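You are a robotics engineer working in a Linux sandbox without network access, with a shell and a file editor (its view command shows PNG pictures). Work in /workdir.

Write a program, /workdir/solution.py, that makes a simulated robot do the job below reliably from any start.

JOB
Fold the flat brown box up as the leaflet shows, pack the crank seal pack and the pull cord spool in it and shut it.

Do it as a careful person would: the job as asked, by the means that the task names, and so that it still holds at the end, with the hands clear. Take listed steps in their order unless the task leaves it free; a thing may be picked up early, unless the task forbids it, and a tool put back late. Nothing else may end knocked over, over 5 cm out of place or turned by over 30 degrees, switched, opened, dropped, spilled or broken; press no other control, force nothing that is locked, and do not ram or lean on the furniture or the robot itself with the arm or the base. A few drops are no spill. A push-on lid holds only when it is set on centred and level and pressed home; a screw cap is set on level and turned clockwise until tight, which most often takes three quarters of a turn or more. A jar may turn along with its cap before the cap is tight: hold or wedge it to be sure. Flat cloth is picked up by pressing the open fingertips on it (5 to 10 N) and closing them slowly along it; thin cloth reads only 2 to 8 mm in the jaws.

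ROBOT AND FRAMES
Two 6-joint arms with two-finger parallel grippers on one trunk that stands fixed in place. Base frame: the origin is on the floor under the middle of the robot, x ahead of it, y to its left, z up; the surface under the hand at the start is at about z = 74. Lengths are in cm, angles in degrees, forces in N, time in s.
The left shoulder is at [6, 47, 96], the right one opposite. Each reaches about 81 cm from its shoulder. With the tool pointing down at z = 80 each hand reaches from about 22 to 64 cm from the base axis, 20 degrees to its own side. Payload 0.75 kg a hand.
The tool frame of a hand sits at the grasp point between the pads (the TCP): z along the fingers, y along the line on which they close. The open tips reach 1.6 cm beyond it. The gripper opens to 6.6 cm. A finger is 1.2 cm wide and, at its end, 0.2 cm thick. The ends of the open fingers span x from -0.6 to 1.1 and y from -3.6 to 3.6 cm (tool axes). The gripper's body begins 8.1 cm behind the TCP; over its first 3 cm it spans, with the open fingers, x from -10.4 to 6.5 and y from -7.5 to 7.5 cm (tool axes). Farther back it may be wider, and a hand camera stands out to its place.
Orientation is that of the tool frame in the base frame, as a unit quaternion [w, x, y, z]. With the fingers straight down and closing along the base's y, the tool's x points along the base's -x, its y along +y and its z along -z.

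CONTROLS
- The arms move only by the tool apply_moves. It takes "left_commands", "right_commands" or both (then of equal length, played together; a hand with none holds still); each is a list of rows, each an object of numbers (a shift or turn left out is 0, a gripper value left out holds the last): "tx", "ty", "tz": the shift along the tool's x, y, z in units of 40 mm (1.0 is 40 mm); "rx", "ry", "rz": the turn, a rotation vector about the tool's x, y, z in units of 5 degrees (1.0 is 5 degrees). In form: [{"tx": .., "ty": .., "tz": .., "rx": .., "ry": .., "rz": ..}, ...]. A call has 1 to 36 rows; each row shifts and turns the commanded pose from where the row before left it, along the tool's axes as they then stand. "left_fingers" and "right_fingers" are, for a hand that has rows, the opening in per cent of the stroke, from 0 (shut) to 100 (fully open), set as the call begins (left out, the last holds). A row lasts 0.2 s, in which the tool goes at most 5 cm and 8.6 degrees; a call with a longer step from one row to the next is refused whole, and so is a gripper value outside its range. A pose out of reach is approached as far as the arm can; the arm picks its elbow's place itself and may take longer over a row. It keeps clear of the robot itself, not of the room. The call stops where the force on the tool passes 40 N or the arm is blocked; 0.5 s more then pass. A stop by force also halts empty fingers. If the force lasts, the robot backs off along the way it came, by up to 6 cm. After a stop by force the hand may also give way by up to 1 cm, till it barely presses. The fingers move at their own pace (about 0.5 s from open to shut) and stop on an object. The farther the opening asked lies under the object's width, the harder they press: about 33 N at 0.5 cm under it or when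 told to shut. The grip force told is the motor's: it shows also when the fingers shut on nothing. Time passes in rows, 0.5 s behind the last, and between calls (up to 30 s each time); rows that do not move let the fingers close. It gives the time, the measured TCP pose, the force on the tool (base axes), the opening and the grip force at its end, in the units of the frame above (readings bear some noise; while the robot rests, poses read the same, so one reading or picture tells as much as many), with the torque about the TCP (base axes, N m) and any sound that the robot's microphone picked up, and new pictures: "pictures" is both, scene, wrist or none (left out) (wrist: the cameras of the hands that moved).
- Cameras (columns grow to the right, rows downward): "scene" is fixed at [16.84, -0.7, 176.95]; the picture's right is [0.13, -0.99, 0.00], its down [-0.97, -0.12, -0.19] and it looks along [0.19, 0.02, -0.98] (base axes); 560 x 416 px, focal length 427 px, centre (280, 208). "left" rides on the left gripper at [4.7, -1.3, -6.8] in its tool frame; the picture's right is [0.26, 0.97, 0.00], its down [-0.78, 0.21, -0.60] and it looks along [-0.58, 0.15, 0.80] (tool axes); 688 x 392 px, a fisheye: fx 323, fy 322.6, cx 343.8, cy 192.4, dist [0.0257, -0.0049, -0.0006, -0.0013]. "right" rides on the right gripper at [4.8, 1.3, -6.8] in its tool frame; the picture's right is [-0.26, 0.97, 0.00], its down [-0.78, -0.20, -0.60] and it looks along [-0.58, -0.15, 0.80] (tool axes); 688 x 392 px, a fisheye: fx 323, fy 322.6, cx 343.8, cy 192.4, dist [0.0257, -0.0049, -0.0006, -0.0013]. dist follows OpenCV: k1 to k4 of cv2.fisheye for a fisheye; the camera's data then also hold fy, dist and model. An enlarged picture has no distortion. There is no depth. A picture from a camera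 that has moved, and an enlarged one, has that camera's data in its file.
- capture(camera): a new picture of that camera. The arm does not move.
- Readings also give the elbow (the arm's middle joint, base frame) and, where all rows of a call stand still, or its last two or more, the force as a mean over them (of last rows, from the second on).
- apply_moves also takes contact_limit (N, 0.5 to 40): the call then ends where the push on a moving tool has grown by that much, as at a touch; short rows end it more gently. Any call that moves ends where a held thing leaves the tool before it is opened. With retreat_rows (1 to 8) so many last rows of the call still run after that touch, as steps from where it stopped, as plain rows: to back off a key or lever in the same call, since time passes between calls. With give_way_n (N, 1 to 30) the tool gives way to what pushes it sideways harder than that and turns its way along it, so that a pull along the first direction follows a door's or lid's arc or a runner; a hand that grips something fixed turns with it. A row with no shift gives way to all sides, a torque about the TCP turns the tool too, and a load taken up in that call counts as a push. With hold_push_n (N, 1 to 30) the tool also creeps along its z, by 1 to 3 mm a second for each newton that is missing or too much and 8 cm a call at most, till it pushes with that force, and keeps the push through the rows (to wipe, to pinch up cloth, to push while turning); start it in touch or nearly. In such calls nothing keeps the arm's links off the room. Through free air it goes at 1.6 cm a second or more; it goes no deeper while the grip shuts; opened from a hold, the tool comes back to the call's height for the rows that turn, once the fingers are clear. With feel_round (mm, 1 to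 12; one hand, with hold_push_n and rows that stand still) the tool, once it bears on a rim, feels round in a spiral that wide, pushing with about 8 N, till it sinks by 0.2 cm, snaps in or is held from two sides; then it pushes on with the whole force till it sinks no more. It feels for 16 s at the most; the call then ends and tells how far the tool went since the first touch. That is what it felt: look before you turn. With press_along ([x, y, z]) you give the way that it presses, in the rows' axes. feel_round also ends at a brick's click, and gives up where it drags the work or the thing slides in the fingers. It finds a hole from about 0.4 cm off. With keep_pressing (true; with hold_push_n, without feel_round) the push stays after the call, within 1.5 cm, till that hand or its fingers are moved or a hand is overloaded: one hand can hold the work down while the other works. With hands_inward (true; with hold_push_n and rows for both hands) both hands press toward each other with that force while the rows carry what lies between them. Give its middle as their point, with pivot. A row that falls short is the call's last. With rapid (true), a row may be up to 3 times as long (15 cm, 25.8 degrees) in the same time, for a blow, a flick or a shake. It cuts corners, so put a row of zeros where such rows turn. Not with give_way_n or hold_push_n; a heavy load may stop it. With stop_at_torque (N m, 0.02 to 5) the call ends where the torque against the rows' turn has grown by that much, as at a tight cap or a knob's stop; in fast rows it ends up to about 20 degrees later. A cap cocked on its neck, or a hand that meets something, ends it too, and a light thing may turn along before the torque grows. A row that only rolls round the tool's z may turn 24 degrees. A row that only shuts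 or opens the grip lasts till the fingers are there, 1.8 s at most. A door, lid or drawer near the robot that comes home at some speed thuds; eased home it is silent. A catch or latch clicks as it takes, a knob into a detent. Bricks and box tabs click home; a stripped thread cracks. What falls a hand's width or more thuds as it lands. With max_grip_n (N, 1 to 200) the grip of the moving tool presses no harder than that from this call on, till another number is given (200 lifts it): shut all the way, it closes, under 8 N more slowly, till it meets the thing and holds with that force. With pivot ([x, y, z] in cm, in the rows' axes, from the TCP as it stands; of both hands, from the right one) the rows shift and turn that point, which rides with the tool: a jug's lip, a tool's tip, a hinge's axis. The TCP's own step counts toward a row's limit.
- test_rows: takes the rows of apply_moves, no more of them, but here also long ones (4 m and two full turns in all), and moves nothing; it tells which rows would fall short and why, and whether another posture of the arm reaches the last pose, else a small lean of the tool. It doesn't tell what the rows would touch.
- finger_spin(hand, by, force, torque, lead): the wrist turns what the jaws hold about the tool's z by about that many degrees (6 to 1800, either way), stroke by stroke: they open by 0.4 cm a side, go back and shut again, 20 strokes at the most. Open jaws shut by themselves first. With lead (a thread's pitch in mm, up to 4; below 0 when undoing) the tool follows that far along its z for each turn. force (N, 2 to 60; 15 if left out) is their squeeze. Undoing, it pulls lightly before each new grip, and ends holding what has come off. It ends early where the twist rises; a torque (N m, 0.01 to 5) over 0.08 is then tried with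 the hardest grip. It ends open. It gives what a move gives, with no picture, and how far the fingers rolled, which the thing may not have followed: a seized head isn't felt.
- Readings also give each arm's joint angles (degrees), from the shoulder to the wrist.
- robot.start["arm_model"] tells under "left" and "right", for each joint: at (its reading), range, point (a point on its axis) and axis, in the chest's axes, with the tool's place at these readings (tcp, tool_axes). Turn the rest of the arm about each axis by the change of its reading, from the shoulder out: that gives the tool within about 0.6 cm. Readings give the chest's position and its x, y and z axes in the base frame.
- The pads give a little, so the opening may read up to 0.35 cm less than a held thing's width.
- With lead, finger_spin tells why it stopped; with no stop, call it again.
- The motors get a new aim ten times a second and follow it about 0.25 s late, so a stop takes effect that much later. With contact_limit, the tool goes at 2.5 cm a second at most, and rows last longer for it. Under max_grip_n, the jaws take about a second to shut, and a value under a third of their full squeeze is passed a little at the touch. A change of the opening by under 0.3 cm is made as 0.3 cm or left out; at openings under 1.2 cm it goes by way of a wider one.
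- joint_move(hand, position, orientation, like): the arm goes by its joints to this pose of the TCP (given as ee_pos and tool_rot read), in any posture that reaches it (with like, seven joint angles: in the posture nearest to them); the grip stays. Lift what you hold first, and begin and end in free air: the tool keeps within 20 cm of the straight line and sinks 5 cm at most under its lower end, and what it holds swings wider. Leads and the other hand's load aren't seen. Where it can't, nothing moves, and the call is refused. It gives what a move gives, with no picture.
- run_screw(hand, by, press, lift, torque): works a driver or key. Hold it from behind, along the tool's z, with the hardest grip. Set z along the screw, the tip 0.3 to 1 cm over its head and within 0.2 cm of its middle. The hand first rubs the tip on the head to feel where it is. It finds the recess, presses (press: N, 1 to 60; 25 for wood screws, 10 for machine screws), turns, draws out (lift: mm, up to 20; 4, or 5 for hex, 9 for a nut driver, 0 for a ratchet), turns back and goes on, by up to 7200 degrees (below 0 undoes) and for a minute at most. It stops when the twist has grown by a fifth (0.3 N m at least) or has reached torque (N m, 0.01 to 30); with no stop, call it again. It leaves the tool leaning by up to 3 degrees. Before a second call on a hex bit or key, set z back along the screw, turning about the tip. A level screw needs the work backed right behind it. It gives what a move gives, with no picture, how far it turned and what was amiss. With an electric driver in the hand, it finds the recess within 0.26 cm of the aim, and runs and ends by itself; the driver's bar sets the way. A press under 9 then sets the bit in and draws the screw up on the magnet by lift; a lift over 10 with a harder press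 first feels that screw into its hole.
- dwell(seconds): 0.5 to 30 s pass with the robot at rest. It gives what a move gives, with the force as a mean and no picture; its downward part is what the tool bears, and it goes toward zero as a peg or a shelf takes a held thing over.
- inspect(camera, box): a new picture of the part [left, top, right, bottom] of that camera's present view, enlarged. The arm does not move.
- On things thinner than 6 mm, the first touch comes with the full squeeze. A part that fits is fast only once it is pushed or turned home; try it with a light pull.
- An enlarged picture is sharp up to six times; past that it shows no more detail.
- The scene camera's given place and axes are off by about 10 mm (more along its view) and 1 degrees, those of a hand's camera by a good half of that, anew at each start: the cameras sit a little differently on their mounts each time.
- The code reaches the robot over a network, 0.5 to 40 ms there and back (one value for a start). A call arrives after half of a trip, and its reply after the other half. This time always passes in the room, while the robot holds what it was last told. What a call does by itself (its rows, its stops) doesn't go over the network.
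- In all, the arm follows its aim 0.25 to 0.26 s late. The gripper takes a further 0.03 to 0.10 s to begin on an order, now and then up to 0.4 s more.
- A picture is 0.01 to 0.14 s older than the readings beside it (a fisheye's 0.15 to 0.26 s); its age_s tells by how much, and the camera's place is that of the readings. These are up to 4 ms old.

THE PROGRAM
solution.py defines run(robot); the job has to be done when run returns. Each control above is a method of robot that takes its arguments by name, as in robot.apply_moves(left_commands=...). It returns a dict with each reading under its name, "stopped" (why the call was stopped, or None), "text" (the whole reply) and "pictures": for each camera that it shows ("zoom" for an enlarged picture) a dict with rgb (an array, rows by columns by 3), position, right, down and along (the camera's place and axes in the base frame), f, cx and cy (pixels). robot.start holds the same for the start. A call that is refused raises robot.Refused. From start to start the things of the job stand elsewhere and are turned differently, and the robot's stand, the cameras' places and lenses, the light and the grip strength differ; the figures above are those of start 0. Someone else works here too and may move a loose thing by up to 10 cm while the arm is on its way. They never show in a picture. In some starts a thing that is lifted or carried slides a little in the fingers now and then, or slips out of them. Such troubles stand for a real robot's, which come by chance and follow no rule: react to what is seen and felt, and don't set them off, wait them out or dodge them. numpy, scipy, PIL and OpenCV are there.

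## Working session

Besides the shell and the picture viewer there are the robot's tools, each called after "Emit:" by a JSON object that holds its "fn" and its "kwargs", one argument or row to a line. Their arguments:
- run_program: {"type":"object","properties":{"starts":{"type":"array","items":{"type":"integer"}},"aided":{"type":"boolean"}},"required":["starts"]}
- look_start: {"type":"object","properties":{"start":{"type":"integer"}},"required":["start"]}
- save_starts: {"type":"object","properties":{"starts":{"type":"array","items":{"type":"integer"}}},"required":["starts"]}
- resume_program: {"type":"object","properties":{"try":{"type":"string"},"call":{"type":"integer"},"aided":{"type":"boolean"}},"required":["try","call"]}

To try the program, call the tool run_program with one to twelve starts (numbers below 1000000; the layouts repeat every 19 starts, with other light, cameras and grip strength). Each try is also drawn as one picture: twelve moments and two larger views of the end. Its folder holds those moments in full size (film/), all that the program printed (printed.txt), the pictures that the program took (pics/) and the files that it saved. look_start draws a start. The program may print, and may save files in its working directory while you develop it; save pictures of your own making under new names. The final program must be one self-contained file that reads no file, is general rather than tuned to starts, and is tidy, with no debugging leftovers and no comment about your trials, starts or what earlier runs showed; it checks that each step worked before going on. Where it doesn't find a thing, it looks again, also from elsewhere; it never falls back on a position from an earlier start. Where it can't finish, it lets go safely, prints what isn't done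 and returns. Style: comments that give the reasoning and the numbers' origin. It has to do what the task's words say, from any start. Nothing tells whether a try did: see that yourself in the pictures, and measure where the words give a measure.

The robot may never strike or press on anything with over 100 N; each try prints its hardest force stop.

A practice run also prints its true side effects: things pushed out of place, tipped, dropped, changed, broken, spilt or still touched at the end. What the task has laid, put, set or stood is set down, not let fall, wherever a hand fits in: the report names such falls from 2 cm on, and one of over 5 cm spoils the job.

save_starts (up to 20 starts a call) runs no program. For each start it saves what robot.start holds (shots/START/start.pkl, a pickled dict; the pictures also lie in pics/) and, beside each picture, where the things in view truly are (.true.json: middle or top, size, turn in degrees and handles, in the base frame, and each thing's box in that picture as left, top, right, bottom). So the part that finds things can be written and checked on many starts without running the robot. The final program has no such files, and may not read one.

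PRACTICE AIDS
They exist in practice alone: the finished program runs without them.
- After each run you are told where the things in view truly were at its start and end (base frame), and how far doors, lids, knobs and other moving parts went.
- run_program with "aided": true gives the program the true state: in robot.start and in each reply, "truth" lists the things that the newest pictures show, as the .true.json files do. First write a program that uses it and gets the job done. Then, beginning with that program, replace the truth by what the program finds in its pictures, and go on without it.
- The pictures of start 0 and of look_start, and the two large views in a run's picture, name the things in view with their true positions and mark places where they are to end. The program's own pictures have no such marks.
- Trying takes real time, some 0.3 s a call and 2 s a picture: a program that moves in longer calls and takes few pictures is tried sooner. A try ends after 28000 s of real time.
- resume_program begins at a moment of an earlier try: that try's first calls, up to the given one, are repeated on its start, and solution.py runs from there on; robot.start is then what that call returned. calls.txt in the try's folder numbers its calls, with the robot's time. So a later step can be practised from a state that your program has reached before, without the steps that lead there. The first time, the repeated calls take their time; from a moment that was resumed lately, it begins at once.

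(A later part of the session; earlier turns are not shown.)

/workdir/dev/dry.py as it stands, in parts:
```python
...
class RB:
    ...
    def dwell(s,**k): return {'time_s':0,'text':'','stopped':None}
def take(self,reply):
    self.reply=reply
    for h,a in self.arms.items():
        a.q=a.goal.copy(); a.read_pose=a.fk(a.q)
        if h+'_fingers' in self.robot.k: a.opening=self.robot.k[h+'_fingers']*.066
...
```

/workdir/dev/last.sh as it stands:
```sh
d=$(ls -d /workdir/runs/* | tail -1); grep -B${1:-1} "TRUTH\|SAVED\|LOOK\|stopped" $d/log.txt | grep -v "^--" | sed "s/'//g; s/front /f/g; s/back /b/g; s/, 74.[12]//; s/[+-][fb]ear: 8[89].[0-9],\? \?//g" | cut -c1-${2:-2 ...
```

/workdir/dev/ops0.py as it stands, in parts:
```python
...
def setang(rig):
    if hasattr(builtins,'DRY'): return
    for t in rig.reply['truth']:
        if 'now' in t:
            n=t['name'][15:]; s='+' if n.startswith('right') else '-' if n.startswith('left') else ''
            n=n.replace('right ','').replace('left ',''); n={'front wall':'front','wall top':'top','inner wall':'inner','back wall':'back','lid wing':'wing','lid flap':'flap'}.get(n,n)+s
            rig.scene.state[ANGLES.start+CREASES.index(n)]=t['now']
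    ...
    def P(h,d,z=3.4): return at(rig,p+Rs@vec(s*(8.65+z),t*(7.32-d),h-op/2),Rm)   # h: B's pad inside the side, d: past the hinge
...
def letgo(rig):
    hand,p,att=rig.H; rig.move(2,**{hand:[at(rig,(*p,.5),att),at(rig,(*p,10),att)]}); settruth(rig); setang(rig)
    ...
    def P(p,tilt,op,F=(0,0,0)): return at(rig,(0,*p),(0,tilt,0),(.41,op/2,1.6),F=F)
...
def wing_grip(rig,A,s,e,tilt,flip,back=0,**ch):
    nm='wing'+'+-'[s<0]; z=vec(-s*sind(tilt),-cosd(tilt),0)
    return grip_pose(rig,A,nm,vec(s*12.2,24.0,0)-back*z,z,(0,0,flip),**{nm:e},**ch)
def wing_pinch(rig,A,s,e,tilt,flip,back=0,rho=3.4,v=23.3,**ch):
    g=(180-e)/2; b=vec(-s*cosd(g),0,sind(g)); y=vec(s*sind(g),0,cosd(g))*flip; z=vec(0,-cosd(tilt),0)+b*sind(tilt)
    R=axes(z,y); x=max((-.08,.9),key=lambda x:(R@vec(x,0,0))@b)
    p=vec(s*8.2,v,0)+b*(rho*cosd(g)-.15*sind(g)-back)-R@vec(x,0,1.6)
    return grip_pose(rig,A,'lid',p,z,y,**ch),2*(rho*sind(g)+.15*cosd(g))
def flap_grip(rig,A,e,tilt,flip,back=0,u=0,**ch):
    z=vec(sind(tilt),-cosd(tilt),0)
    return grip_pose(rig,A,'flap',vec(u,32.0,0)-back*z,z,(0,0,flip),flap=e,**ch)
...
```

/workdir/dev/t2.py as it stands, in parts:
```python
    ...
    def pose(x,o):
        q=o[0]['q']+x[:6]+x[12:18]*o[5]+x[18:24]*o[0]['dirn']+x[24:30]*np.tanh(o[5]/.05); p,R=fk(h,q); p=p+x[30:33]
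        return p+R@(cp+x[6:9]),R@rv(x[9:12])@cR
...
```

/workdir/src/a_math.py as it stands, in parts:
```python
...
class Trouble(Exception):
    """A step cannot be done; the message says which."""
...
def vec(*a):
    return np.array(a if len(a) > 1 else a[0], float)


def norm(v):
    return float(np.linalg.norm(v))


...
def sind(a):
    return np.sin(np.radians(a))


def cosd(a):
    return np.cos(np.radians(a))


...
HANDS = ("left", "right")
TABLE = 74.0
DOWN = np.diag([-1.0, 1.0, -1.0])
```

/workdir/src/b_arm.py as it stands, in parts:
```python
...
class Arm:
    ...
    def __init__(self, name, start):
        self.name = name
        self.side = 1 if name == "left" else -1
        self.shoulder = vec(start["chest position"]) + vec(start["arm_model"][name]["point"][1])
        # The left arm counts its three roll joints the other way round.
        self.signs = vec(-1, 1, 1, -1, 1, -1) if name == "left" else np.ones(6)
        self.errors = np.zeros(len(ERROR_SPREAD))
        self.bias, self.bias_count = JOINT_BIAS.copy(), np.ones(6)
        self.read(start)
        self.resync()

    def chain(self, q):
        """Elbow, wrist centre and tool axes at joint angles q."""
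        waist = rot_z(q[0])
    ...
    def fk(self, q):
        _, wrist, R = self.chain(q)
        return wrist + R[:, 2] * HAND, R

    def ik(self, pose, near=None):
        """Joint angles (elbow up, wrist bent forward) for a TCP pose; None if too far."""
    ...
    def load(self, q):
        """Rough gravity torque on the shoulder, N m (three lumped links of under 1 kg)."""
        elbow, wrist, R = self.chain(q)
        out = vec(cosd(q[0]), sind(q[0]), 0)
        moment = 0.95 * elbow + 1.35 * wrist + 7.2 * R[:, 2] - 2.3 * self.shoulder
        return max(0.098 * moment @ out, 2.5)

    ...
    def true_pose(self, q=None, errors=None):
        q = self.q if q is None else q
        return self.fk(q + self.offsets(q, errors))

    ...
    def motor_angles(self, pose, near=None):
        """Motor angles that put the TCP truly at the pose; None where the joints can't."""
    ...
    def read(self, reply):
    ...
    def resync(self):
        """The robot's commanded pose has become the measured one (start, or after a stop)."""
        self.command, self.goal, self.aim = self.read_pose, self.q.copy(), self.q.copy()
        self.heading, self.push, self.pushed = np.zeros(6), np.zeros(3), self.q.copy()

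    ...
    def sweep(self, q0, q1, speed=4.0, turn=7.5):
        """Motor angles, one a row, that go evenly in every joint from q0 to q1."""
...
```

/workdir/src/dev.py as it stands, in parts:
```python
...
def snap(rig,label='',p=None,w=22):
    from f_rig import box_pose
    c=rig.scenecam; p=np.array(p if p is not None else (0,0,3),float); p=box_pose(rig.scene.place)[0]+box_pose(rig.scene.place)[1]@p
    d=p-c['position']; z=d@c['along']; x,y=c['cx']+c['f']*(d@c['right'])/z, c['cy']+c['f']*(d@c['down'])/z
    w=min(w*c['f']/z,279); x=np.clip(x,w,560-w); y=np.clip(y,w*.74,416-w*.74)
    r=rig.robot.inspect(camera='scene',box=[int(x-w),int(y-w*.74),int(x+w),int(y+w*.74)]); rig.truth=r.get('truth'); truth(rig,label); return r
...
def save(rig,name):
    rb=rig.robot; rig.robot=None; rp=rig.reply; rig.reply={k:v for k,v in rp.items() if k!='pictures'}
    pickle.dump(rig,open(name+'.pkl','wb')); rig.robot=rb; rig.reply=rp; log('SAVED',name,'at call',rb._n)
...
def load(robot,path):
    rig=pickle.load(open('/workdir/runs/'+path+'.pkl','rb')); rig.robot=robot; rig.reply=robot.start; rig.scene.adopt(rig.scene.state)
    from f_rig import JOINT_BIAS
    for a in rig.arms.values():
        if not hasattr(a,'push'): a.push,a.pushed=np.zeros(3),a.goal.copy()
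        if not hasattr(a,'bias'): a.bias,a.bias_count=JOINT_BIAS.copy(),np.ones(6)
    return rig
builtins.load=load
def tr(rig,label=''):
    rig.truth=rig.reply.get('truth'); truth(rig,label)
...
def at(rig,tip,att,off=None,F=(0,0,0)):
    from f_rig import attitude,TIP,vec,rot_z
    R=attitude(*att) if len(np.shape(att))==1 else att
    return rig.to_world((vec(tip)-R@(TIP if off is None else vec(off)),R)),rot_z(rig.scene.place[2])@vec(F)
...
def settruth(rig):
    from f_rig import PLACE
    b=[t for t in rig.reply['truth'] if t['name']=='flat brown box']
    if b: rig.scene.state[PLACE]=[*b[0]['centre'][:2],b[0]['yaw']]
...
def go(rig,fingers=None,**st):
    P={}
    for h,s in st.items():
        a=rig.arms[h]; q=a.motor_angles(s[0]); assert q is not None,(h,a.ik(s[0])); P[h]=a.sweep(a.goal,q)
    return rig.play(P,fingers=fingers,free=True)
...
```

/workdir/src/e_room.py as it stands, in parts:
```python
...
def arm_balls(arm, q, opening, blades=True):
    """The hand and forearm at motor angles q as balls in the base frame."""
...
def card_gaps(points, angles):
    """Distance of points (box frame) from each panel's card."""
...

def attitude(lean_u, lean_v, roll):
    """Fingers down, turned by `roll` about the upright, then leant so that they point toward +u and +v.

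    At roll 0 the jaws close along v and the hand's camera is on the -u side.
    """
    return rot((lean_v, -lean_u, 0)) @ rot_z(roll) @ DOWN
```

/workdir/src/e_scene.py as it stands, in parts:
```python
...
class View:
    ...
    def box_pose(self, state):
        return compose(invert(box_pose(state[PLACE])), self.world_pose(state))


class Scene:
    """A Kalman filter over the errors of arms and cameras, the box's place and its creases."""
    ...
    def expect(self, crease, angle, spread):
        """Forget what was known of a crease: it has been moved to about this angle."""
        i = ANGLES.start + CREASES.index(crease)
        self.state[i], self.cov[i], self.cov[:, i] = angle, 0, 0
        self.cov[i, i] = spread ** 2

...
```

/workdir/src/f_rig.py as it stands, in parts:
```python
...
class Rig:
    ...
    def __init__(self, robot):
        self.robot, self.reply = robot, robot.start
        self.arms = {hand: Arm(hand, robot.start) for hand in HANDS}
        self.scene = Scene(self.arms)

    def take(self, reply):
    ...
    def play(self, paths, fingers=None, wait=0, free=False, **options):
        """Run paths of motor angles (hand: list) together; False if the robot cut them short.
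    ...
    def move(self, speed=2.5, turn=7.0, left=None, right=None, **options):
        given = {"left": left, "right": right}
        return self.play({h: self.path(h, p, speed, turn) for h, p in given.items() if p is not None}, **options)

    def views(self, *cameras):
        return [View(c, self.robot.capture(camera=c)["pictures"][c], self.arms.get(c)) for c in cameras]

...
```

```bash
cd /workdir; sed -i 's/| cut -c1/| sed "s\/[+-][fb]ear: \\(8[789]\\|90\\).[0-9],\\? \\?\/\/g; s\/[+-]side: \\(8[89]\\|90\\).[0-9],\\? \\?\/\/g; s\/fwall: \\(89\\|90\\).[0-9],\\? \\?\/\/" | cut -c1/' dev/last.sh; sh dev/last.sh 1 200
```

```text
#4 t426.2 R[-0.  -7.1  6.1] e[-1.25 -1.7  -3.21] F[1 1 2] o0.0
TRUTH top ([31.7, 3.0], -1.0, 0) {wall top: 83.8, inner wall: 95.5, }
#11 t437.1 R[-0.   -7.33 10.  ] e[-0.09 -0.05 -0.21] F[ 1 -1 -4] o3.0
TRUTH slid ([37.0, 2.0], 0.0, 0) {wall top: 83.4, inner wall: 95.8, }
#18 t447.2 L[-0.   29.47  0.8 ] e[-0.1  -0.03 -0.07] F[-8 13 15] o6.6
TRUTH press ([37.0, 1.9], 0.0, 0) {inner wall: 95.8, wall top: 83.4, }
#19 t451.6 L[-0.   27.86  4.69] e[-0.07  0.05 -0.05] F[-1  7 -2] o6.6
TRUTH lift ([37.0, 1.7], 0.0, 0) {lid flap: 38.0, inner wall: 95.8, wall top: 83.4, lid: 2.4, }
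#20 t453.9 L[-0.   30.07  2.08] e[ 0.03 -0.14 -0.02] F[ 6 -2 -4] o6.6
TRUTH off ([37.0, 1.7], 0.0, 0) {lid flap: 16.4, inner wall: 95.8, wall top: 83.4, }
#22 t457.2 L[-0.   29.1   2.44] e[-0.24 -0.07 -0.17] F[-4  2  3] o6.6
TRUTH under ([37.0, 1.7], 0.0, 0) {lid flap: 16.4, inner wall: 95.8, wall top: 83.4, }
#23 t460.2 L[-0.   23.83 12.79] e[-0.03  0.27 -0.25] F[-1  2 -5] o6.6
TRUTH 30 ([37.0, 1.6], 0.0, 0) {lid flap: 23.8, inner wall: 95.8, wall top: 83.4, lid: 13.2, bwall: 16.9}
#24 t467.5 L[ 0.    1.21 23.06] e[ 0.    0.23 -0.19] F[-5  5 -2] o6.6
TRUTH up ([37.0, 1.6], 0.0, 0) {lid flap: 19.1, inner wall: 95.8, wall top: 83.4, bwall: 90.4, lid: 11.1}
#25 t470.9 L[-0.   25.01 19.96] e[-0.03  0.35 -0.2 ] F[ 4 -1 -1] o6.6
TRUTH off ([37.0, 1.6], 0.0, 0) {inner wall: 95.8, lid flap: 17.5, wall top: 83.4, bwall: 37.9}
SAVED bat call 25
#28 t475.5 L[12.2  20.53 10.22] e[-0.06  0.05 -0.02] F[11 -2 -1] o0.2
TRUTH gripped ([37.0, 1.6], 0.0, 0) {inner wall: 95.8, wall top: 83.4, bwall: 37.2, lid: 0.6, lid flap: 17.4}
#29 t483.2 L[ 6.51 18.31 13.06] e[ 0.05  0.07 -0.03] F[ 8 -4 -3] o0.2
TRUTH in ([36.9, 1.7], 0.0, 0) {+lid wing: 115.0, inner wall: 95.8, wall top: 83.4, lid flap: 17.4, lid: -0.6, bwall: 39.0}
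#32 t488.1 L[10.96 22.04 20.06] e[ 0.04  0.4  -0.15] F[-2  0 -3] o3.0
TRUTH off ([36.8, 1.7], 1.0, 0) {inner wall: 95.8, wall top: 83.4, bwall: 36.7, +lid wing: 62.9, lid flap: 17.4}
#34 t494.2 L[ 8.07 21.05 10.36] e[ 0.01  0.08 -0.06] F[ 7 -1 -4] o6.6
TRUTH ready ([36.8, 1.7], 1.0, 0) {inner wall: 95.8, +lid wing: 62.9, wall top: 83.4, lid flap: 17.4, bwall: 36.7}
#35 t495.4 L[ 7.63 20.82 10.67] e[ 0.08  0.14 -0.06] F[-1 -1 -4] o5.2
TRUTH 87 ([36.8, 1.7], 1.0, 0) {inner wall: 95.8, +lid wing: 77.7, wall top: 83.4, lid flap: 17.4, bwall: 38.3}
#36 t496.5 L[ 7.12 20.73 10.79] e[ 0.23  0.21 -0.  ] F[ 3  0 -5] o4.1
TRUTH 110 ([36.7, 1.7], 1.0, 0) {inner wall: 95.8, +lid wing: 99.4, wall top: 83.4, lid flap: 17.4, lid: -0.6, bwall: 38.5}
#37 t497.6 L[ 6.65 20.79 10.71] e[0.51 0.3  0.15] F[ 4  2 -2] o3.0
TRUTH 134 ([36.6, 1.8], 2.0, 0) {+lid wing: 111.5, inner wall: 95.8, wall top: 83.4, lid flap: 17.4, lid: -0.6, bwall: 37.6}
#38 t499.2 L[ 6.32 20.96 10.48] e[0.51 0.35 0.22] F[ 0 -1  0] o1.6 stopped in row 4 (left hand): the held thing left the tool; the commanded pose is now the measured one
TRUTH 158 ([36.6, 1.8], 3.0, 0) {+lid wing: 132.6, inner wall: 95.8, wall top: 83.4, lid flap: 17.3, lid: -0.8, bwall: 36.6}
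#40 t502.5 L[10.41 26.86 12.09] e[ 0.08 -0.04 -0.04] F[-1 -1 -3] o6.6
TRUTH off ([36.5, 1.8], 4.0, 0) {inner wall: 95.8, wall top: 83.4, +lid wing: 70.3, bwall: 38.1, lid flap: 17.2}
SAVED w1 at call 40
#43 t508.1 L[-12.2   20.55  10.2 ] e[ 0.09 -0.13 -0.11] F[-2  3  4] o0.2
TRUTH gripped ([35.8, 1.3], 12.0, 0) {inner wall: 95.8, -lid wing: -4.3, wall top: 83.4, lid flap: 16.6, lid: 3.5, bwall: 31.8, +lid wing: 70.1}
#44 t515.9 L[-6.51 18.34 13.05] e[-0.56  0.28 -0.42] F[-8  7  1] o0.2
TRUTH in ([37.5, 0.6, 74.5], 6.0, 2) {-lid wing: 108.4, inner wall: 95.8, wall top: 83.4, lid flap: -4.4, bwall: 59.9, lid: -29.6, +lid wing: 70.1}
#47 t520.8 L[-10.47  23.23  19.36] e[ 0.14  0.06 -0.06] F[ 0 -2 -4] o3.0
TRUTH off ([37.0, 1.0], 8.0, 0) {inner wall: 95.8, wall top: 83.4, bwall: 36.1, lid flap: 3.7, -lid wing: 59.6, lid: -12.3, +lid wing: 70.1}
```

```bash
cd /workdir
python3 - <<'E'
import re
p='/workdir/src/e_room.py'; s=open(p).read()
s=s.replace('''def attitude(''','''class Room:
    """What stands on the table besides the box."""

    def __init__(self):
        self.things = {}      # name: balls that cover it
        self.leaflet = None   # pose (x along its lower edge, y up its face), width, height

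    def gaps(self, balls):
        """Clearance of each ball from the robot's deck, the leaflet and the loose things."""
        # The robot refuses to bring a hand within x < 17.8 and z < 83.4, where its own deck is.
        dx, dz = balls[..., 0] - 17.9, balls[..., 2] - 83.5
        gap = np.where((dx > 0) | (dz > 0), np.hypot(np.maximum(dx, 0), np.maximum(dz, 0)), np.maximum(dx, dz))
        if self.leaflet is not None:
            (p, R), width, height = self.leaflet
            local = (balls[..., :3] - p) @ R
            gap = np.minimum(gap, np.linalg.norm(local - np.clip(local, (0, 0, -20), (width, height, 0)), axis=-1))
        for cover in self.things.values():
            for ball in cover:
                gap = np.minimum(gap, np.linalg.norm(balls[..., :3] - ball[:3], axis=-1) - ball[3])
        return gap - balls[..., 3]


def attitude(''')
open(p,'w').write(s)
p='/workdir/src/f_rig.py'; s=open(p).read()
s=s.replace('''        self.scene = Scene(self.arms)
''','''        self.scene, self.room = Scene(self.arms), Room()
''')
s=s.replace('''    def views(self''','''    def clearance(self, hand, angles, opening):
        """For each set of motor angles, how far the arm stays from everything (cm)."""
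        arm, other = self.arms[hand], self.arms[OTHER[hand]]
        balls = np.array([arm_balls(arm, q, opening) for q in angles])
        flat = balls.reshape(-1, 4)
        p, R = box_pose(self.scene.place)
        theirs = arm_balls(other, other.goal, other.opening)
        gaps = [*card_gaps((flat[:, :3] - p) @ R, self.scene.angles).values(), flat[:, 2] - TABLE,
                (cdist(flat[:, :3], theirs[:, :3]) - theirs[:, 3]).min(1) - 0.5]
        gap = np.minimum(np.min(gaps, 0) - flat[:, 3], self.room.gaps(flat) + 1)
        return gap.reshape(len(balls), -1).min(1)

    def route(self, hand, q1, opening):
        """Joint sweeps from where the hand is to q1 that keep 2.5 cm clear, or as near that as can be."""
        arm = self.arms[hand]
        q0 = arm.goal

        def raised(q, back, up):
            p, R = arm.true_pose(q)
            return arm.motor_angles((p - back * R[:, 2] + vec(0, 0, up), R), q)

        def slack(vias):
            path = [q for a, b in zip([q0] + vias, vias + [q1]) for q, _ in arm.sweep(a, b, 2.5, 10)]
            tips = np.array([arm.fk(q)[0] for q in path])
            # Near its two ends the way may be as tight as they are.
            wanted = np.min([np.minimum(2.5, gap - 0.3 + 0.2 * np.linalg.norm(tips - arm.fk(q)[0], axis=1))
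                             for q, gap in zip((q0, q1), ends)], 0)
            return (self.clearance(hand, path, opening) - wanted).min()

        ends = self.clearance(hand, (q0, q1), opening)
        rises = ((0, 0), (6, 0), (0, 7), (6, 7), (4, 14))
        lists = [[raised(q, *rise) for q, rise in ((q0, a), (q1, b)) if any(rise)]
                 for a in rises for b in rises]
        lists = sorted((v for v in lists if all(q is not None for q in v)), key=len)
        middle = (q0 + q1) / 2
        detours = [raised(middle, 0, 12), raised(middle, 10, 15), arm.rest]
        lists += [v[:1] + [q] + v[1:] for q in detours if q is not None for v in lists if len(v) != 1]
        best = (-np.inf, None)
        for vias in lists:
            best = max(best, (slack(vias), vias), key=lambda b: b[0])
            if best[0] >= 0:
                break
        if best[0] < -1.5:
            raise Trouble(f"no free way for the {hand} hand")
        return [row for a, b in zip([q0] + best[1], best[1] + [q1]) for row in arm.sweep(a, b)]

    def travel(self, hand, pose, opening):
        """Bring a hand through free air to a true pose."""
        arm = self.arms[hand]
        q = arm.motor_angles(pose)
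        if q is None:
            raise Trouble(f"the {hand} hand cannot reach {np.round(pose[0], 1)}")
        if not self.play({hand: self.route(hand, q, opening)}, {hand: opening}, free=True):
            raise Trouble(f"the {hand} hand was stopped on its way")

    def views(self''')
open(p,'w').write(s)
p='/workdir/src/a_math.py'; s=open(p).read()
s=s.replace('''TABLE = 74.0''','''OTHER = {"left": "right", "right": "left"}
TABLE = 74.0''')
open(p,'w').write(s)
p='/workdir/src/b_arm.py'; s=open(p).read()
s=s.replace('''        self.read(start)
        self.resync()
''','''        self.read(start)
        self.resync()
        # Out of the other hand's way and of the fixed camera's view.
        self.rest = self.ik((vec(30, 36 * self.side, 108), DOWN))
''')
open(p,'w').write(s)
p='/workdir/src/dev.py'; s=open(p).read()
s=s.replace('''    return rig
builtins.load''','''        if not hasattr(a,'rest'): a.rest=a.ik((np.array([30,36*a.side,108.]),np.diag([-1.,1,-1])))
    from f_rig import Room
    if not hasattr(rig,'room'): rig.room=Room()
    return rig
builtins.load''')
s=s.replace('''    P={}
    for h,s in st.items():''','''    P={}
    if len(st)==1:
        (h,s),=st.items(); return rig.travel(h,s[0],(fingers or {}).get(h,rig.arms[h].opening))
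    for h,s in st.items():''')
open(p,'w').write(s)
E
cat >> dev/ops0.py <<'E'
def hold(rig,hand,p,att,f=15,op=0):
    H=lambda z,f=0: at(rig,(*p,z),att,F=(0,0,-f))
    go(rig,fingers={hand:op},**{hand:H(10)}); rig.move(2,**{hand:[H(1.5)]},free=True); rig.move(.5,**{hand:[H(.3),H(.3,f)]}); rig.H=(hand,p,att); settruth(rig)
def wing(rig,s,t1,f1,t2,f2,top=120,end=156):
    nm='wing'+'+-'[s<0]; A=rig.scene.angles; G=lambda e,back=0: wing_grip(rig,A,s,e,t1,f1,back); e0=A[nm]
    go(rig,left=G(e0,7),fingers={'left':4}); rig.move(1.5,left=[G(e0)],free=True); rig.move(1,left=[G(e0)],fingers={'left':0},wait=2); tr(rig,'gripped')
    rig.move(.8,left=[G(e) for e in np.linspace(e0,top,9)[1:]],wait=14); tr(rig,'in')
    rig.move(.8,left=[G(e) for e in np.linspace(top,68,4)[1:]]); rig.move(1,left=[G(68)],fingers={'left':3},wait=1); rig.move(2,left=[G(68,8)]); tr(rig,'off'); settruth(rig); rig.scene.expect(nm,66,5); setang(rig)
    A=rig.scene.angles; e0=A[nm]; P=lambda e,back=0,v=23.3: wing_pinch(rig,A,s,e,t2,f2,back,v=v,rho=4.1)
    e0=90
    go(rig,left=P(e0,4,28)[0],fingers={'left':6.6}); rig.move(1.2,left=[P(e0,4)[0],P(e0,1)[0]],free=True); rig.move(.6,left=[P(e0)[0]]); tr(rig,'ready')
    for e in np.linspace(e0,end,5)[1:]: rig.move(.8,left=[P(e)[0]],fingers={'left':P(e)[1]},wait=1 if e<end else 16); tr(rig,round(e))
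    rig.move(1,left=[P(110)[0]],fingers={'left':6.6}); rig.move(1.5,left=[P(100,3)[0],P(100,4,29)[0]]); tr(rig,'off'); settruth(rig); rig.scene.expect(nm,90,5); setang(rig)
def flap(rig,tilt=25,flip=-1,top=110):
    A=rig.scene.angles; G=lambda e,back=0: flap_grip(rig,A,e,tilt,flip,back); e0=A['flap']; r=.6*top-4
    go(rig,left=G(e0,6),fingers={'left':4}); rig.move(1.5,left=[G(e0)],free=True); rig.move(1,left=[G(e0)],fingers={'left':0},wait=2); tr(rig,'gripped')
    rig.move(.8,left=[G(e) for e in np.linspace(e0,top,9)[1:]],wait=14); tr(rig,'in')
    rig.move(.8,left=[G(e) for e in np.linspace(top,r,4)[1:]]); rig.move(1,left=[G(r)],fingers={'left':3},wait=1); rig.move(2,left=[G(r,8)]); tr(rig,'off'); settruth(rig); rig.scene.expect('flap',r,5); setang(rig)
E
cat > solution.py <<'E'
import sys
sys.path.insert(0,'/workdir/dev')
from ops0 import *
def run(robot):
    rig=load(robot,'045_start1/back')
    letgo(rig); hold(rig,'right',(0,1),(0,20,90),26,6.6)
    wing(rig,1,30,-1,15,-1); save(rig,'w1')
    wing(rig,-1,15,-1,12,-1); snap(rig,p=(0,12,6)); save(rig,'w2')
    letgo(rig); hold(rig,'right',(0,-1.5),(0,25,90),22,6.6)
    flap(rig); snap(rig,p=(0,12,6)); save(rig,'e')
E
time python3 dev/dry.py
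```

```text
dry ok
real	0m2.191s
user	0m1.969s
sys	0m0.149s
```

Emit:
{"fn": "resume_program", "kwargs": {
  "try": "045_start1",
  "call": 205,
  "aided": true
}}

```text
start 1: the program ran to its end; ended at 583 s after 51 calls; force stops 0; side effects: pb is still touched; picture: runs/046_start1/film.png
truly, at the start (base frame, cm): flat brown box middle [32.0, 11.5, 74.1], turned 2.0 degrees; crank seal pack middle [30.2, -30.9, 74.9], turned -1.0 degrees; flat brown box inside top [32.0, 11.6, 74.3], turned 2.0 degrees; pull cord spool middle [34.4, -18.1, 75.0], turned -73.0 degrees; flat brown box front wall middle [32.4, 0.9, 74.1], turned to -0.0 degrees (shut 90.0, open 0.0); flat brown box wall top middle [32.4, -2.3, 74.1], turned to -0.0 degrees (shut 90.0, open 0.0); flat brown box left front ear middle [20.8, 0.9, 74.1], turned to -0.0 degrees (shut 90.0, open 0.0); flat brown box left side middle [20.5, 11.1, 74.1], turned to -0.0 degrees (shut 90.0, open 0.0); flat brown box inner wall middle [32.5, -5.5, 74.1], turned to -0.0 degrees (shut 90.0, open 0.0); flat brown box right front ear middle [43.9, 1.5, 74.1], turned to -0.0 degrees (shut 90.0, open 0.0); flat brown box right side middle [43.6, 11.8, 74.1], turned to -0.0 degrees (shut 90.0, open 0.0); flat brown box back wall middle [31.7, 22.0, 74.1], turned to -0.0 degrees (shut 90.0, open 0.0); flat brown box left back ear middle [20.2, 21.4, 74.1], turned to 0.0 degrees (shut 90.0, open 0.0); flat brown box right back ear middle [43.3, 22.1, 74.1], turned to 0.0 degrees (shut 90.0, open 0.0); flat brown box lid middle [31.4, 32.1, 74.1], turned to 0.0 degrees (shut 90.0, open 0.0); flat brown box left lid wing middle [21.0, 32.1, 74.1], turned to 0.0 degrees (shut 90.0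, open 0.0)
truly, at the end (base frame, cm): flat brown box middle [36.8, 1.3, 74.1], turned 0.0 degrees; crank seal pack middle [30.2, -30.9, 74.9], turned -1.0 degrees; flat brown box inside top [36.8, 1.5, 74.3], turned 0.0 degrees; pull cord spool middle [45.6, -29.6, 75.0], turned -73.0 degrees; flat brown box inner wall middle [36.8, -5.7, 77.2], turned to 95.8 degrees (shut 90.0, open 0.0); flat brown box front wall middle [36.8, -6.4, 77.1], turned to 89.5 degrees (shut 90.0, open 0.0); flat brown box wall top middle [36.8, -6.1, 80.0], turned to 83.4 degrees (shut 90.0, open 0.0); flat brown box left front ear middle [31.0, -6.1, 77.1], turned to 89.6 degrees (shut 90.0, open 0.0); flat brown box right front ear middle [42.5, -6.0, 77.1], turned to 89.6 degrees (shut 90.0, open 0.0); flat brown box left side middle [28.1, 1.3, 77.1], turned to 88.9 degrees (shut 90.0, open 0.0); flat brown box right side middle [45.4, 1.3, 77.1], turned to 89.9 degrees (shut 90.0, open 0.0); flat brown box left back ear middle [31.0, 8.7, 77.1], turned to 88.6 degrees (shut 90.0, open 0.0); flat brown box right back ear middle [42.5, 8.7, 77.1], turned to 89.3 degrees (shut 90.0, open 0.0); flat brown box lid flap middle [36.7, 25.8, 87.3], turned to 60.1 degrees (shut 90.0, open 0.0); flat brown box back wall middle [36.7, 11.4, 75.7], turned to 32.3 degrees (shut 90.0, open 0.0); flat brown box left lid wing middle [28.4, 19.0, 83.1], turned to 86.0 degrees (shut 90.0, open 0.0)
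truly, parts that move: flat brown box front wall turns from 90 (shut) to 0 (open) degrees: -0 at the start, -0 to 89.7 on the way, 89.5 at the end; flat brown box wall top turns from 90 (shut) to 0 (open) degrees: -0 at the start, -0 to 84 on the way, 83.4 at the end; flat brown box left front ear turns from 90 (shut) to 0 (open) degrees: -0 at the start, -0 to 89.6 on the way, 89.6 at the end; flat brown box left side turns from 90 (shut) to 0 (open) degrees: -0 at the start, -0 to 88.9 on the way, 88.9 at the end; flat brown box inner wall turns from 90 (shut) to 0 (open) degrees: -0 at the start, -0 to 96.4 on the way, 95.8 at the end; flat brown box right front ear turns from 90 (shut) to 0 (open) degrees: -0 at the start, -0 to 89.6 on the way, 89.6 at the end; flat brown box right side turns from 90 (shut) to 0 (open) degrees: -0 at the start, -0 to 90 on the way, 89.9 at the end; flat brown box back wall turns from 90 (shut) to 0 (open) degrees: -0 at the start, -0 to 90.4 on the way, 32.3 at the end
```

```bash
cd /workdir; sed -i 's/| cut -c1/| sed "s\/inner wall: 9[0-9].[0-9],\\? \\?\/\/; s\/wall top: 8[0-9].[0-9],\\? \\?\/\/" | cut -c1/' dev/last.sh; sh dev/last.sh 1 200
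```

```text
#8 t486.9 L[12.2  20.61 10.12] e[0.03 0.06 0.03] F[12 -1 -1] o0.2
TRUTH gripped ([37.0, 1.6], 0.0, 0) {bwall: 36.9, lid: 0.7, lid flap: 17.4}
#10 t495.6 L[ 6.2  18.51 12.85] e[ 0.08  0.03 -0.08] F[ 6 -6 -5] o0.2
TRUTH in ([36.9, 1.6], 0.0, 0) {+lid wing: 120.1, lid flap: 17.4, bwall: 37.4, }
#13 t500.4 L[11.2 21.6 20.2] e[ 0.04  0.32 -0.4 ] F[-2  0 -4] o3.0
TRUTH off ([36.9, 1.6], 0.0, 0) {bwall: 35.0, +lid wing: 67.1, lid flap: 17.4}
#16 t507.5 L[ 7.13 21.   10.68] e[ 0.07  0.09 -0.21] F[ 7  0 -3] o6.6
TRUTH ready ([36.8, 1.5], 1.0, 0) {+lid wing: 77.0, lid flap: 17.4, bwall: 36.2, }
#17 t508.6 L[ 6.67 20.95 10.74] e[ 0.14  0.11 -0.12] F[ 1  0 -4] o5.2
TRUTH 106 ([36.8, 1.5], 1.0, 0) {+lid wing: 98.1, lid flap: 17.4, lid: -0.7, bwall: 35.4, }
#18 t509.7 L[ 6.22 20.99 10.68] e[0.41 0.01 0.07] F[ 8  0 -4] o4.2
TRUTH 123 ([36.8, 1.5], 1.0, 0) {+lid wing: 111.1, lid flap: 17.4, lid: -1.0, bwall: 35.4, }
#19 t511.5 L[ 5.84 21.11 10.51] e[ 0.28  0.12 -0.08] F[4 1 0] o3.2
TRUTH 140 ([36.8, 1.5], 1.0, 0) {+lid wing: 127.4, lid flap: 17.3, lid: -1.0, bwall: 33.8, }
#20 t515.6 L[ 5.56 21.28 10.26] e[0.36 0.05 0.07] F[ 6 -1 -4] o1.9
TRUTH 156 ([36.8, 1.5], 1.0, 0) {+lid wing: 146.8, lid flap: 17.2, lid: -1.0, bwall: 34.7, }
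#22 t518.9 L[ 9.92 27.11 11.84] e[-0.22 -0.03 -0.22] F[-2 -1 -4] o6.5
TRUTH off ([36.8, 1.5], 1.0, 0) {bwall: 32.8, lid flap: 17.2, +lid wing: 82.7, lid: -0.9}
SAVED w1 at call 22
#25 t524.9 L[-12.2   21.47   8.88] e[-0.16 -0.22 -0.01] F[-3 -2  1] o0.2
TRUTH gripped ([36.8, 1.5], 1.0, 0) {bwall: 33.4, lid flap: 17.1, lid: -0.9, +lid wing: 82.7}
#27 t533.6 L[-6.2  19.65 11.81] e[ 0.14 -0.02 -0.  ] F[-1 -2 -1] o0.2
TRUTH in ([36.7, 1.5], 1.0, 0) {-lid wing: 112.7, lid flap: 17.1, bwall: 29.2, +lid wing: 82.7}
#30 t538.5 L[-10.47  25.07  17.73] e[-0.03  0.08 -0.18] F[ 1 -1 -3] o3.0
TRUTH off ([36.7, 1.5], 1.0, 0) {bwall: 29.9, lid flap: 17.1, -lid wing: 62.7, lid: -0.9, +lid wing: 82.7}
#33 t545.4 L[-6.52 21.83 10.04] e[-0.36 -0.05 -0.16] F[-4  0 -6] o6.6
TRUTH ready ([36.7, 1.5], 1.0, 0) {-lid wing: 76.1, lid flap: 17.1, lid: -1.0, bwall: 31.9, +lid wing: 82.7}
#34 t547.1 L[-5.97 21.84 10.02] e[-0.3 -0.1 -0.1] F[-4 -1 -3] o5.2
TRUTH 106 ([36.7, 1.5], 1.0, 0) {-lid wing: 96.8, lid flap: 17.1, lid: -0.9, bwall: 32.0, +lid wing: 82.7}
#35 t548.3 L[-5.46 21.93  9.87] e[-0.45 -0.11 -0.09] F[-5  3 -4] o4.2
TRUTH 123 ([36.7, 1.5], 1.0, 0) {-lid wing: 114.2, lid flap: 17.0, lid: -0.8, bwall: 31.9, +lid wing: 82.7}
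#36 t549.4 L[-5.03 22.08  9.59] e[-0.47 -0.14 -0.17] F[-6  3 -4] o3.1
TRUTH 140 ([36.7, 1.5], 1.0, 0) {-lid wing: 129.8, lid flap: 17.0, lid: -0.8, bwall: 30.0, +lid wing: 82.6}
#37 t553.6 L[-4.71 22.29  9.22] e[-0.39 -0.18 -0.11] F[-3 -1 -6] o1.9
TRUTH 156 ([36.8, 1.5], 1.0, 0) {-lid wing: 151.2, lid flap: 17.0, lid: -0.9, bwall: 30.5, +lid wing: 82.6}
#39 t556.9 L[-9.25 28.06 10.56] e[-0.08 -0.14 -0.06] F[ 3  0 -5] o6.6
TRUTH off ([36.8, 1.5], 1.0, 0) {bwall: 32.8, lid flap: 17.0, -lid wing: 86.0, lid: -0.9, +lid wing: 82.6}
TRUTH  ([36.8, 1.5], 1.0, 0) {bwall: 32.8, lid flap: 17.0, -lid wing: 86.0, lid: -0.9}
SAVED w2 at call 40
#47 t571.4 L[-0.   27.48 14.02] e[-0.13  0.07 -0.31] F[-3 -2 -1] o0.2
TRUTH gripped ([36.7, 1.4], 1.0, 0) {lid flap: 18.6, bwall: 31.9, lid: -1.3, -lid wing: 86.0}
#48 t578.0 L[-0.   21.34 13.45] e[-0.13 -0.27  0.04] F[-8  8  2] o0.2
TRUTH in ([36.8, 1.3], 0.0, 0) {lid flap: 108.8, lid: 2.0, -lid wing: 86.0, +lid wing: 82.6, }
#51 t582.8 L[-3.38 23.92 22.3 ] e[ 0.11 -0.08 -0.09] F[ 1  0 -5] o3.0
TRUTH off ([36.8, 1.3], 0.0, 0) {lid flap: 60.1, bwall: 32.3, -lid wing: 86.0}
TRUTH  ([36.8, 1.3], 0.0, 0) {lid flap: 60.1, bwall: 32.3, -lid wing: 86.0}
SAVED e at call 52
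```

View /workdir/pics/z.png

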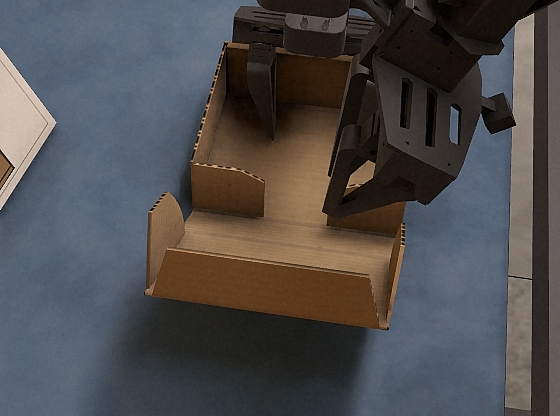

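```bash
cd /workdir
cat >> dev/ops0.py <<'E'
def shut(rig,lean=48):
    A=rig.scene.angles; al=(0,-lean,0); o=(.41,-3.43,1.6); ar=(0,50,90)
    L=lambda p,F=(0,0,0): at(rig,(0,*p),al,o,F=F)
    Rr=lambda p,F=(0,0,0): at(rig,(0,*p),ar,F=F)
    up=lambda a,r: vec(7.65,.15)+r*vec(cosd(a),sind(a))+.15*vec(sind(a),-cosd(a))
    lid=lambda ph,h: vec(7.65,5.94)+h*vec(-cosd(ph),sind(ph))+.2*vec(sind(ph),cosd(ph))
    def fl(ph,f,rho=3.2,out=.25): return lid(ph,14.31)-.2*vec(sind(ph),cosd(ph))+rho*vec(-cosd(ph-f),sind(ph-f))+out*vec(sind(ph-f),cosd(ph-f))
    go(rig,right=Rr((-11,7)),fingers={'right':0}); rig.move(1,right=[Rr((-8.2,4.3))],free=True)
    a0=A['back']+A['lid']*.7
    go(rig,left=L(up(a0-14,24)),fingers={'left':6.6}); rig.move(1.2,left=[L(up(a0-12,18))],free=True); tr(rig,'under')
    rig.move(1.2,left=[L(up(a,r)) for a,r in ((a0,18),(55,17),(70,14.5),(82,12),(90,10.7))]); tr(rig,'up')
    for phs in ((75,60),(52,),(46,),(40,)): rig.move(.4,left=[L(lid(p,4.9)) for p in phs]); tr(rig,phs)
    snap(rig,p=(0,0,6),w=16); save(rig,'half')
    f0=A['flap']
    rig.move(1.5,right=[Rr((-12,8)),Rr(fl(40,f0,out=2)+(-1,0))]); tr(rig,'ready')
    Lp=lambda ph: L((3.4,lid(ph,4.3/cosd(ph))[1]))
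    for ph,f in ((40,f0),(39,75),(37,90),(33,106),(26,106),(20,106),(16,104)):
        rig.move(.5,right=[Rr(fl(ph,f))],left=[Lp(ph)]); tr(rig,(ph,f))
    rig.move(1,right=[Rr((-12,9))]); tr(rig,'away')
    for ph in (8,0): rig.move(.3,left=[Lp(ph)]); tr(rig,ph)
    P=lambda z,f=0: at(rig,(0,-5.5,z),(0,25,90),F=(0,0,-f))
    rig.move(1,right=[P(10),P(7)]); rig.move(.4,right=[P(6.1,10)],wait=10); tr(rig,'pressed')
    rig.move(1,left=[L((6,10)),L((10,16))]); tr(rig,'left off')
    rig.move(1,right=[P(6.2),P(12)]); tr(rig,'off'); rig.take(rig.robot.dwell(seconds=10)); snap(rig,p=(0,0,6),w=16)
E
cat > solution.py <<'E'
import sys
sys.path.insert(0,'/workdir/dev')
from ops0 import *
def run(robot):
    rig=load(robot,'046_start1/e')
    go(rig,left=at(rig,(0,36,22),(0,-30,0)))
    letgo(rig); shut(rig); save(rig,'e')
E
time python3 dev/dry.py
```

```text
dry ok
real	0m1.543s
user	0m1.251s
sys	0m0.088s
```

Emit:
{"fn": "resume_program", "kwargs": {
  "try": "046_start1",
  "call": 256,
  "aided": true
}}

```text
start 1: the program ran to its end; ended at 642 s after 29 calls; force stops 0; side effects: none; picture: runs/047_start1/film.png
truly, at the start (base frame, cm): flat brown box middle [32.0, 11.5, 74.1], turned 2.0 degrees; crank seal pack middle [30.2, -30.9, 74.9], turned -1.0 degrees; flat brown box inside top [32.0, 11.6, 74.3], turned 2.0 degrees; pull cord spool middle [34.4, -18.1, 75.0], turned -73.0 degrees; flat brown box front wall middle [32.4, 0.9, 74.1], turned to -0.0 degrees (shut 90.0, open 0.0); flat brown box wall top middle [32.4, -2.3, 74.1], turned to -0.0 degrees (shut 90.0, open 0.0); flat brown box left front ear middle [20.8, 0.9, 74.1], turned to -0.0 degrees (shut 90.0, open 0.0); flat brown box left side middle [20.5, 11.1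, 74.1], turned to -0.0 degrees (shut 90.0, open 0.0); flat brown box inner wall middle [32.5, -5.5, 74.1], turned to -0.0 degrees (shut 90.0, open 0.0); flat brown box right front ear middle [43.9, 1.5, 74.1], turned to -0.0 degrees (shut 90.0, open 0.0); flat brown box right side middle [43.6, 11.8, 74.1], turned to -0.0 degrees (shut 90.0, open 0.0); flat brown box back wall middle [31.7, 22.0, 74.1], turned to -0.0 degrees (shut 90.0, open 0.0); flat brown box left back ear middle [20.2, 21.4, 74.1], turned to 0.0 degrees (shut 90.0, open 0.0); flat brown box right back ear middle [43.3, 22.1, 74.1], turned to 0.0 degrees (shut 90.0, open 0.0); flat brown box lid middle [31.4, 32.1, 74.1], turned to 0.0 degrees (shut 90.0, open 0.0); flat brown box left lid wing middle [21.0, 32.1, 74.1], turned to 0.0 degrees (shut 90.0, open 0.0)
truly, at the end (base frame, cm): flat brown box middle [37.0, -8.3, 74.1], turned 0.0 degrees; crank seal pack middle [30.2, -30.9, 74.9], turned -1.0 degrees; flat brown box inside top [37.0, -8.1, 74.3], turned 0.0 degrees; pull cord spool middle [45.6, -29.6, 75.0], turned -73.0 degrees; flat brown box lid flap middle [37.0, 8.8, 93.0], turned to 59.5 degrees (shut 90.0, open 0.0); flat brown box lid middle [37.0, 6.8, 84.6], turned to 17.4 degrees (shut 90.0, open 0.0); flat brown box left lid wing middle [28.6, 5.0, 85.9], turned to 85.9 degrees (shut 90.0, open 0.0); flat brown box left back ear middle [31.2, -0.9, 77.1], turned to 88.4 degrees (shut 90.0, open 0.0); flat brown box right back ear middle [42.7, -0.9, 77.1], turned to 89.1 degrees (shut 90.0, open 0.0); flat brown box back wall middle [37.0, 1.4, 76.2], turned to 45.1 degrees (shut 90.0, open 0.0); flat brown box right lid wing middle [45.5, 5.0, 85.9], turned to 82.3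 degrees (shut 90.0, open 0.0); flat brown box wall top middle [37.0, -15.6, 80.0], turned to 83.4 degrees (shut 90.0, open 0.0); flat brown box left side middle [28.3, -8.3, 77.1], turned to 88.9 degrees (shut 90.0, open 0.0); flat brown box right side middle [45.6, -8.3, 77.1], turned to 89.8 degrees (shut 90.0, open 0.0); flat brown box inner wall middle [37.0, -15.3, 77.2], turned to 95.8 degrees (shut 90.0, open 0.0); flat brown box front wall middle [37.0, -16.0, 77.1], turned to 89.5 degrees (shut 90.0, open 0.0)
truly, parts that move: flat brown box front wall turns from 90 (shut) to 0 (open) degrees: -0 at the start, -0 to 90.4 on the way, 89.5 at the end; flat brown box wall top turns from 90 (shut) to 0 (open) degrees: -0 at the start, -0 to 83.4 on the way, 83.4 at the end; flat brown box left front ear turns from 90 (shut) to 0 (open) degrees: -0 at the start, -0 to 90.8 on the way, 89.6 at the end; flat brown box left side turns from 90 (shut) to 0 (open) degrees: -0 at the start, -0 to 88.9 on the way, 88.9 at the end; flat brown box inner wall turns from 90 (shut) to 0 (open) degrees: -0 at the start, -0 to 95.8 on the way, 95.8 at the end; flat brown box right front ear turns from 90 (shut) to 0 (open) degrees: -0 at the start, -0 to 90 on the way, 90 at the end; flat brown box right side turns from 90 (shut) to 0 (open) degrees: -0 at the start, -0 to 89.9 on the way, 89.8 at the end; flat brown box back wall turns from 90 (shut) to 0 (open) degrees: -0 at the start, -0 to 90.5 on the way, 45.1 at the end
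```

```bash
cd /workdir; sh dev/last.sh 1 240; ls runs/047_start1/pics
```

```text
#7 t595.1 L[-0.   26.89  3.68] e[-0.14 -0.12 -0.06] F[-4  0  2] o6.6
TRUTH under ([36.8, 1.2], 0.0, 0) {lid flap: 60.1, -lid wing: 86.0, +lid wing: 82.6, }
#8 t599.7 L[-0.  10.1  8.3] e[0.18 0.16 0.1 ] F[-4  4  2] o6.6
TRUTH up ([36.8, 1.1], 0.0, 0) {lid: 3.5, bwall: 86.7, +lid wing: 82.6, -lid wing: 86.0, }
#9 t601.8 L[-0.    7.67  7.73] e[0.3  0.3  0.19] F[-4  7  4] o6.6
TRUTH (75, 60) ([36.8, 1.0], 0.0, 0) {lid: 21.5, bwall: 90.4, +lid wing: 82.6, -lid wing: 86.0, }
#10 t602.8 L[-0.    7.09  7.37] e[0.33 0.34 0.28] F[-5  7  5] o6.6
TRUTH (52,) ([36.8, 1.0], 0.0, 0) {bwall: 90.4, lid: 28.9, +lid wing: 82.6, -lid wing: 86.0, }
#11 t603.7 L[-0.    6.69  7.05] e[0.32 0.23 0.33] F[-5  7  4] o6.6
TRUTH (46,) ([36.8, 1.0], 0.0, 0) {bwall: 90.4, lid: 35.7, +lid wing: 82.6, -lid wing: 86.0, }
#12 t604.6 L[-0.    6.32  6.69] e[0.49 0.32 0.57] F[-5 10  8] o6.6
TRUTH (40,) ([37.0, 0.9], 0.0, 0) {bwall: 90.5, lid: 38.2, +lid wing: 82.4, -lid wing: 86.0, lid flap: 59.5}
TRUTH  ([37.0, 0.9], 0.0, 0) {bwall: 90.5, lid: 38.2, +lid wing: 82.4, -lid wing: 86.0, lid flap: 59.5, }
SAVED half at call 13
#14 t607.2 R[-0.   -8.   15.92] e[-0.09 -0.06 -0.08] F[ 0  0 -4] o0.0
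TRUTH ready ([36.9, 0.5], 0.0, 0) {lid flap: 59.5, bwall: 90.4, lid: 37.9, +lid wing: 82.3, -lid wing: 86.0, }
#15 t608.8 L[-0.    5.7   7.15] e[0.26 0.11 0.34] F[ 0  3 -2] o6.6 R[-0.   -6.4  14.27] e[ 0.03 -0.11 -0.04] F[-5 -4  2] o0.0
TRUTH (40, np.float64(60.1)) ([37.0, -6.8], 0.0, 0) {lid: 19.8, bwall: 60.0, +lid wing: 82.3, -lid wing: 85.9, lid flap: 59.5, }
#16 t609.9 L[-0.    5.7   7.03] e[ 0.3  -0.09  0.45] F[-2  3  3] o6.6 R[-0.   -6.21 13.27] e[ 0.1  -0.02 -0.06] F[-2 -2  2] o0.0
TRUTH (39, 75) ([37.0, -7.3], 0.0, 0) {lid: 19.5, bwall: 58.4, +lid wing: 82.3, -lid wing: 85.9, lid flap: 59.5, }
#17 t611.1 L[-0.    5.7   6.79] e[ 0.25 -0.02  0.21] F[-2  4  2] o6.6 R[-0.   -5.9  12.15] e[ 0.05 -0.08  0.08] F[-3 -3  2] o0.0
TRUTH (37, 90) ([37.0, -7.5], 0.0, 0) {lid: 19.4, bwall: 56.5, +lid wing: 82.3, -lid wing: 85.9, lid flap: 59.5, }
#18 t612.3 L[-0.    5.7   6.35] e[0.2  0.06 0.14] F[-4  4  3] o6.6 R[-0.   -5.53 10.75] e[ 0.05 -0.08 -0.15] F[-4 -5  2] o0.0
TRUTH (33, 106) ([37.0, -7.7], 0.0, 0) {lid: 19.2, bwall: 54.5, +lid wing: 82.3, -lid wing: 85.9, lid flap: 59.5, }
#19 t613.6 L[-0.    5.7   5.67] e[ 0.14 -0.    0.12] F[-4  5  2] o6.6 R[-0.   -6.01  9.1 ] e[ 0.17 -0.1  -0.1 ] F[1 0 3] o0.0
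TRUTH (26, 106) ([37.0, -8.0], 0.0, 0) {lid: 18.8, bwall: 52.1, +lid wing: 82.3, -lid wing: 85.9, }
#20 t614.8 L[-0.    5.7   5.14] e[0.11 0.   0.1 ] F[-5  3  2] o6.6 R[-0.   -6.27  7.66] e[ 0.21 -0.09 -0.01] F[1 1 2] o0.0
TRUTH (20, 106) ([37.0, -8.1], 0.0, 0) {lid: 18.4, bwall: 50.4, +lid wing: 82.3, -lid wing: 85.9, }
#21 t615.7 L[-0.    5.7   4.81] e[ 0.12 -0.01  0.17] F[-5  3  3] o6.6 R[-0.   -6.47  6.69] e[ 0.16 -0.02  0.02] F[1 0 2] o0.0
TRUTH (16, 104) ([37.0, -8.2], 0.0, 0) {lid: 18.2, bwall: 49.5, +lid wing: 82.3, -lid wing: 85.9, }
#22 t617.5 R[ -0. -12.   9.] e[ 0.08  0.08 -0.02] F[ 6  4 -4] o0.0
TRUTH away ([37.0, -8.2], 0.0, 0) {lid: 18.2, bwall: 49.5, +lid wing: 82.3, -lid wing: 85.9, }
#23 t618.6 L[-0.    5.7   4.19] e[ 0.13 -0.04  0.17] F[-4  4  3] o6.6
TRUTH 8 ([37.0, -8.3], 0.0, 0) {lid: 18.0, bwall: 48.1, +lid wing: 82.3, -lid wing: 85.9, }
#24 t619.7 L[-0.    5.7   3.59] e[ 0.12 -0.05  0.14] F[-3  3  4] o6.6
TRUTH 0 ([37.0, -8.3], 0.0, 0) {lid: 17.9, bwall: 47.3, +lid wing: 82.3, -lid wing: 85.9, }
#26 t625.6 R[-0.  -5.5  6.1] e[-0.61 -0.79 -1.6 ] F[1 1 2] o0.0
TRUTH pressed ([37.0, -8.3], 0.0, 0) {lid: 17.9, bwall: 47.5, +lid wing: 82.3, -lid wing: 85.9}
#27 t628.8 L[-0.   12.3  13.45] e[ 0.09 -0.02  0.21] F[ 5 -4 -4] o6.6
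TRUTH left off ([37.0, -8.3], 0.0, 0) {lid flap: 59.5, bwall: 45.1, lid: 17.4, -lid wing: 85.9}
#28 t631.3 R[-0.  -5.5 12. ] e[-0.22 -0.16 -0.23] F[ 1  0 -4] o0.0
TRUTH off ([37.0, -8.3], 0.0, 0) {lid flap: 59.5, lid: 17.4, -lid wing: 85.9, bwall: 45.1, +lid wing: 82.3, }
TRUTH  ([37.0, -8.3], 0.0, 0) {lid flap: 59.5, lid: 17.4, -lid wing: 85.9, bwall: 45.1, +lid wing: 82.3, }
SAVED e at call 30
314_zoom.json
314_zoom.png
326_zoom.json
326_zoom.png
344_zoom.json
344_zoom.png
```

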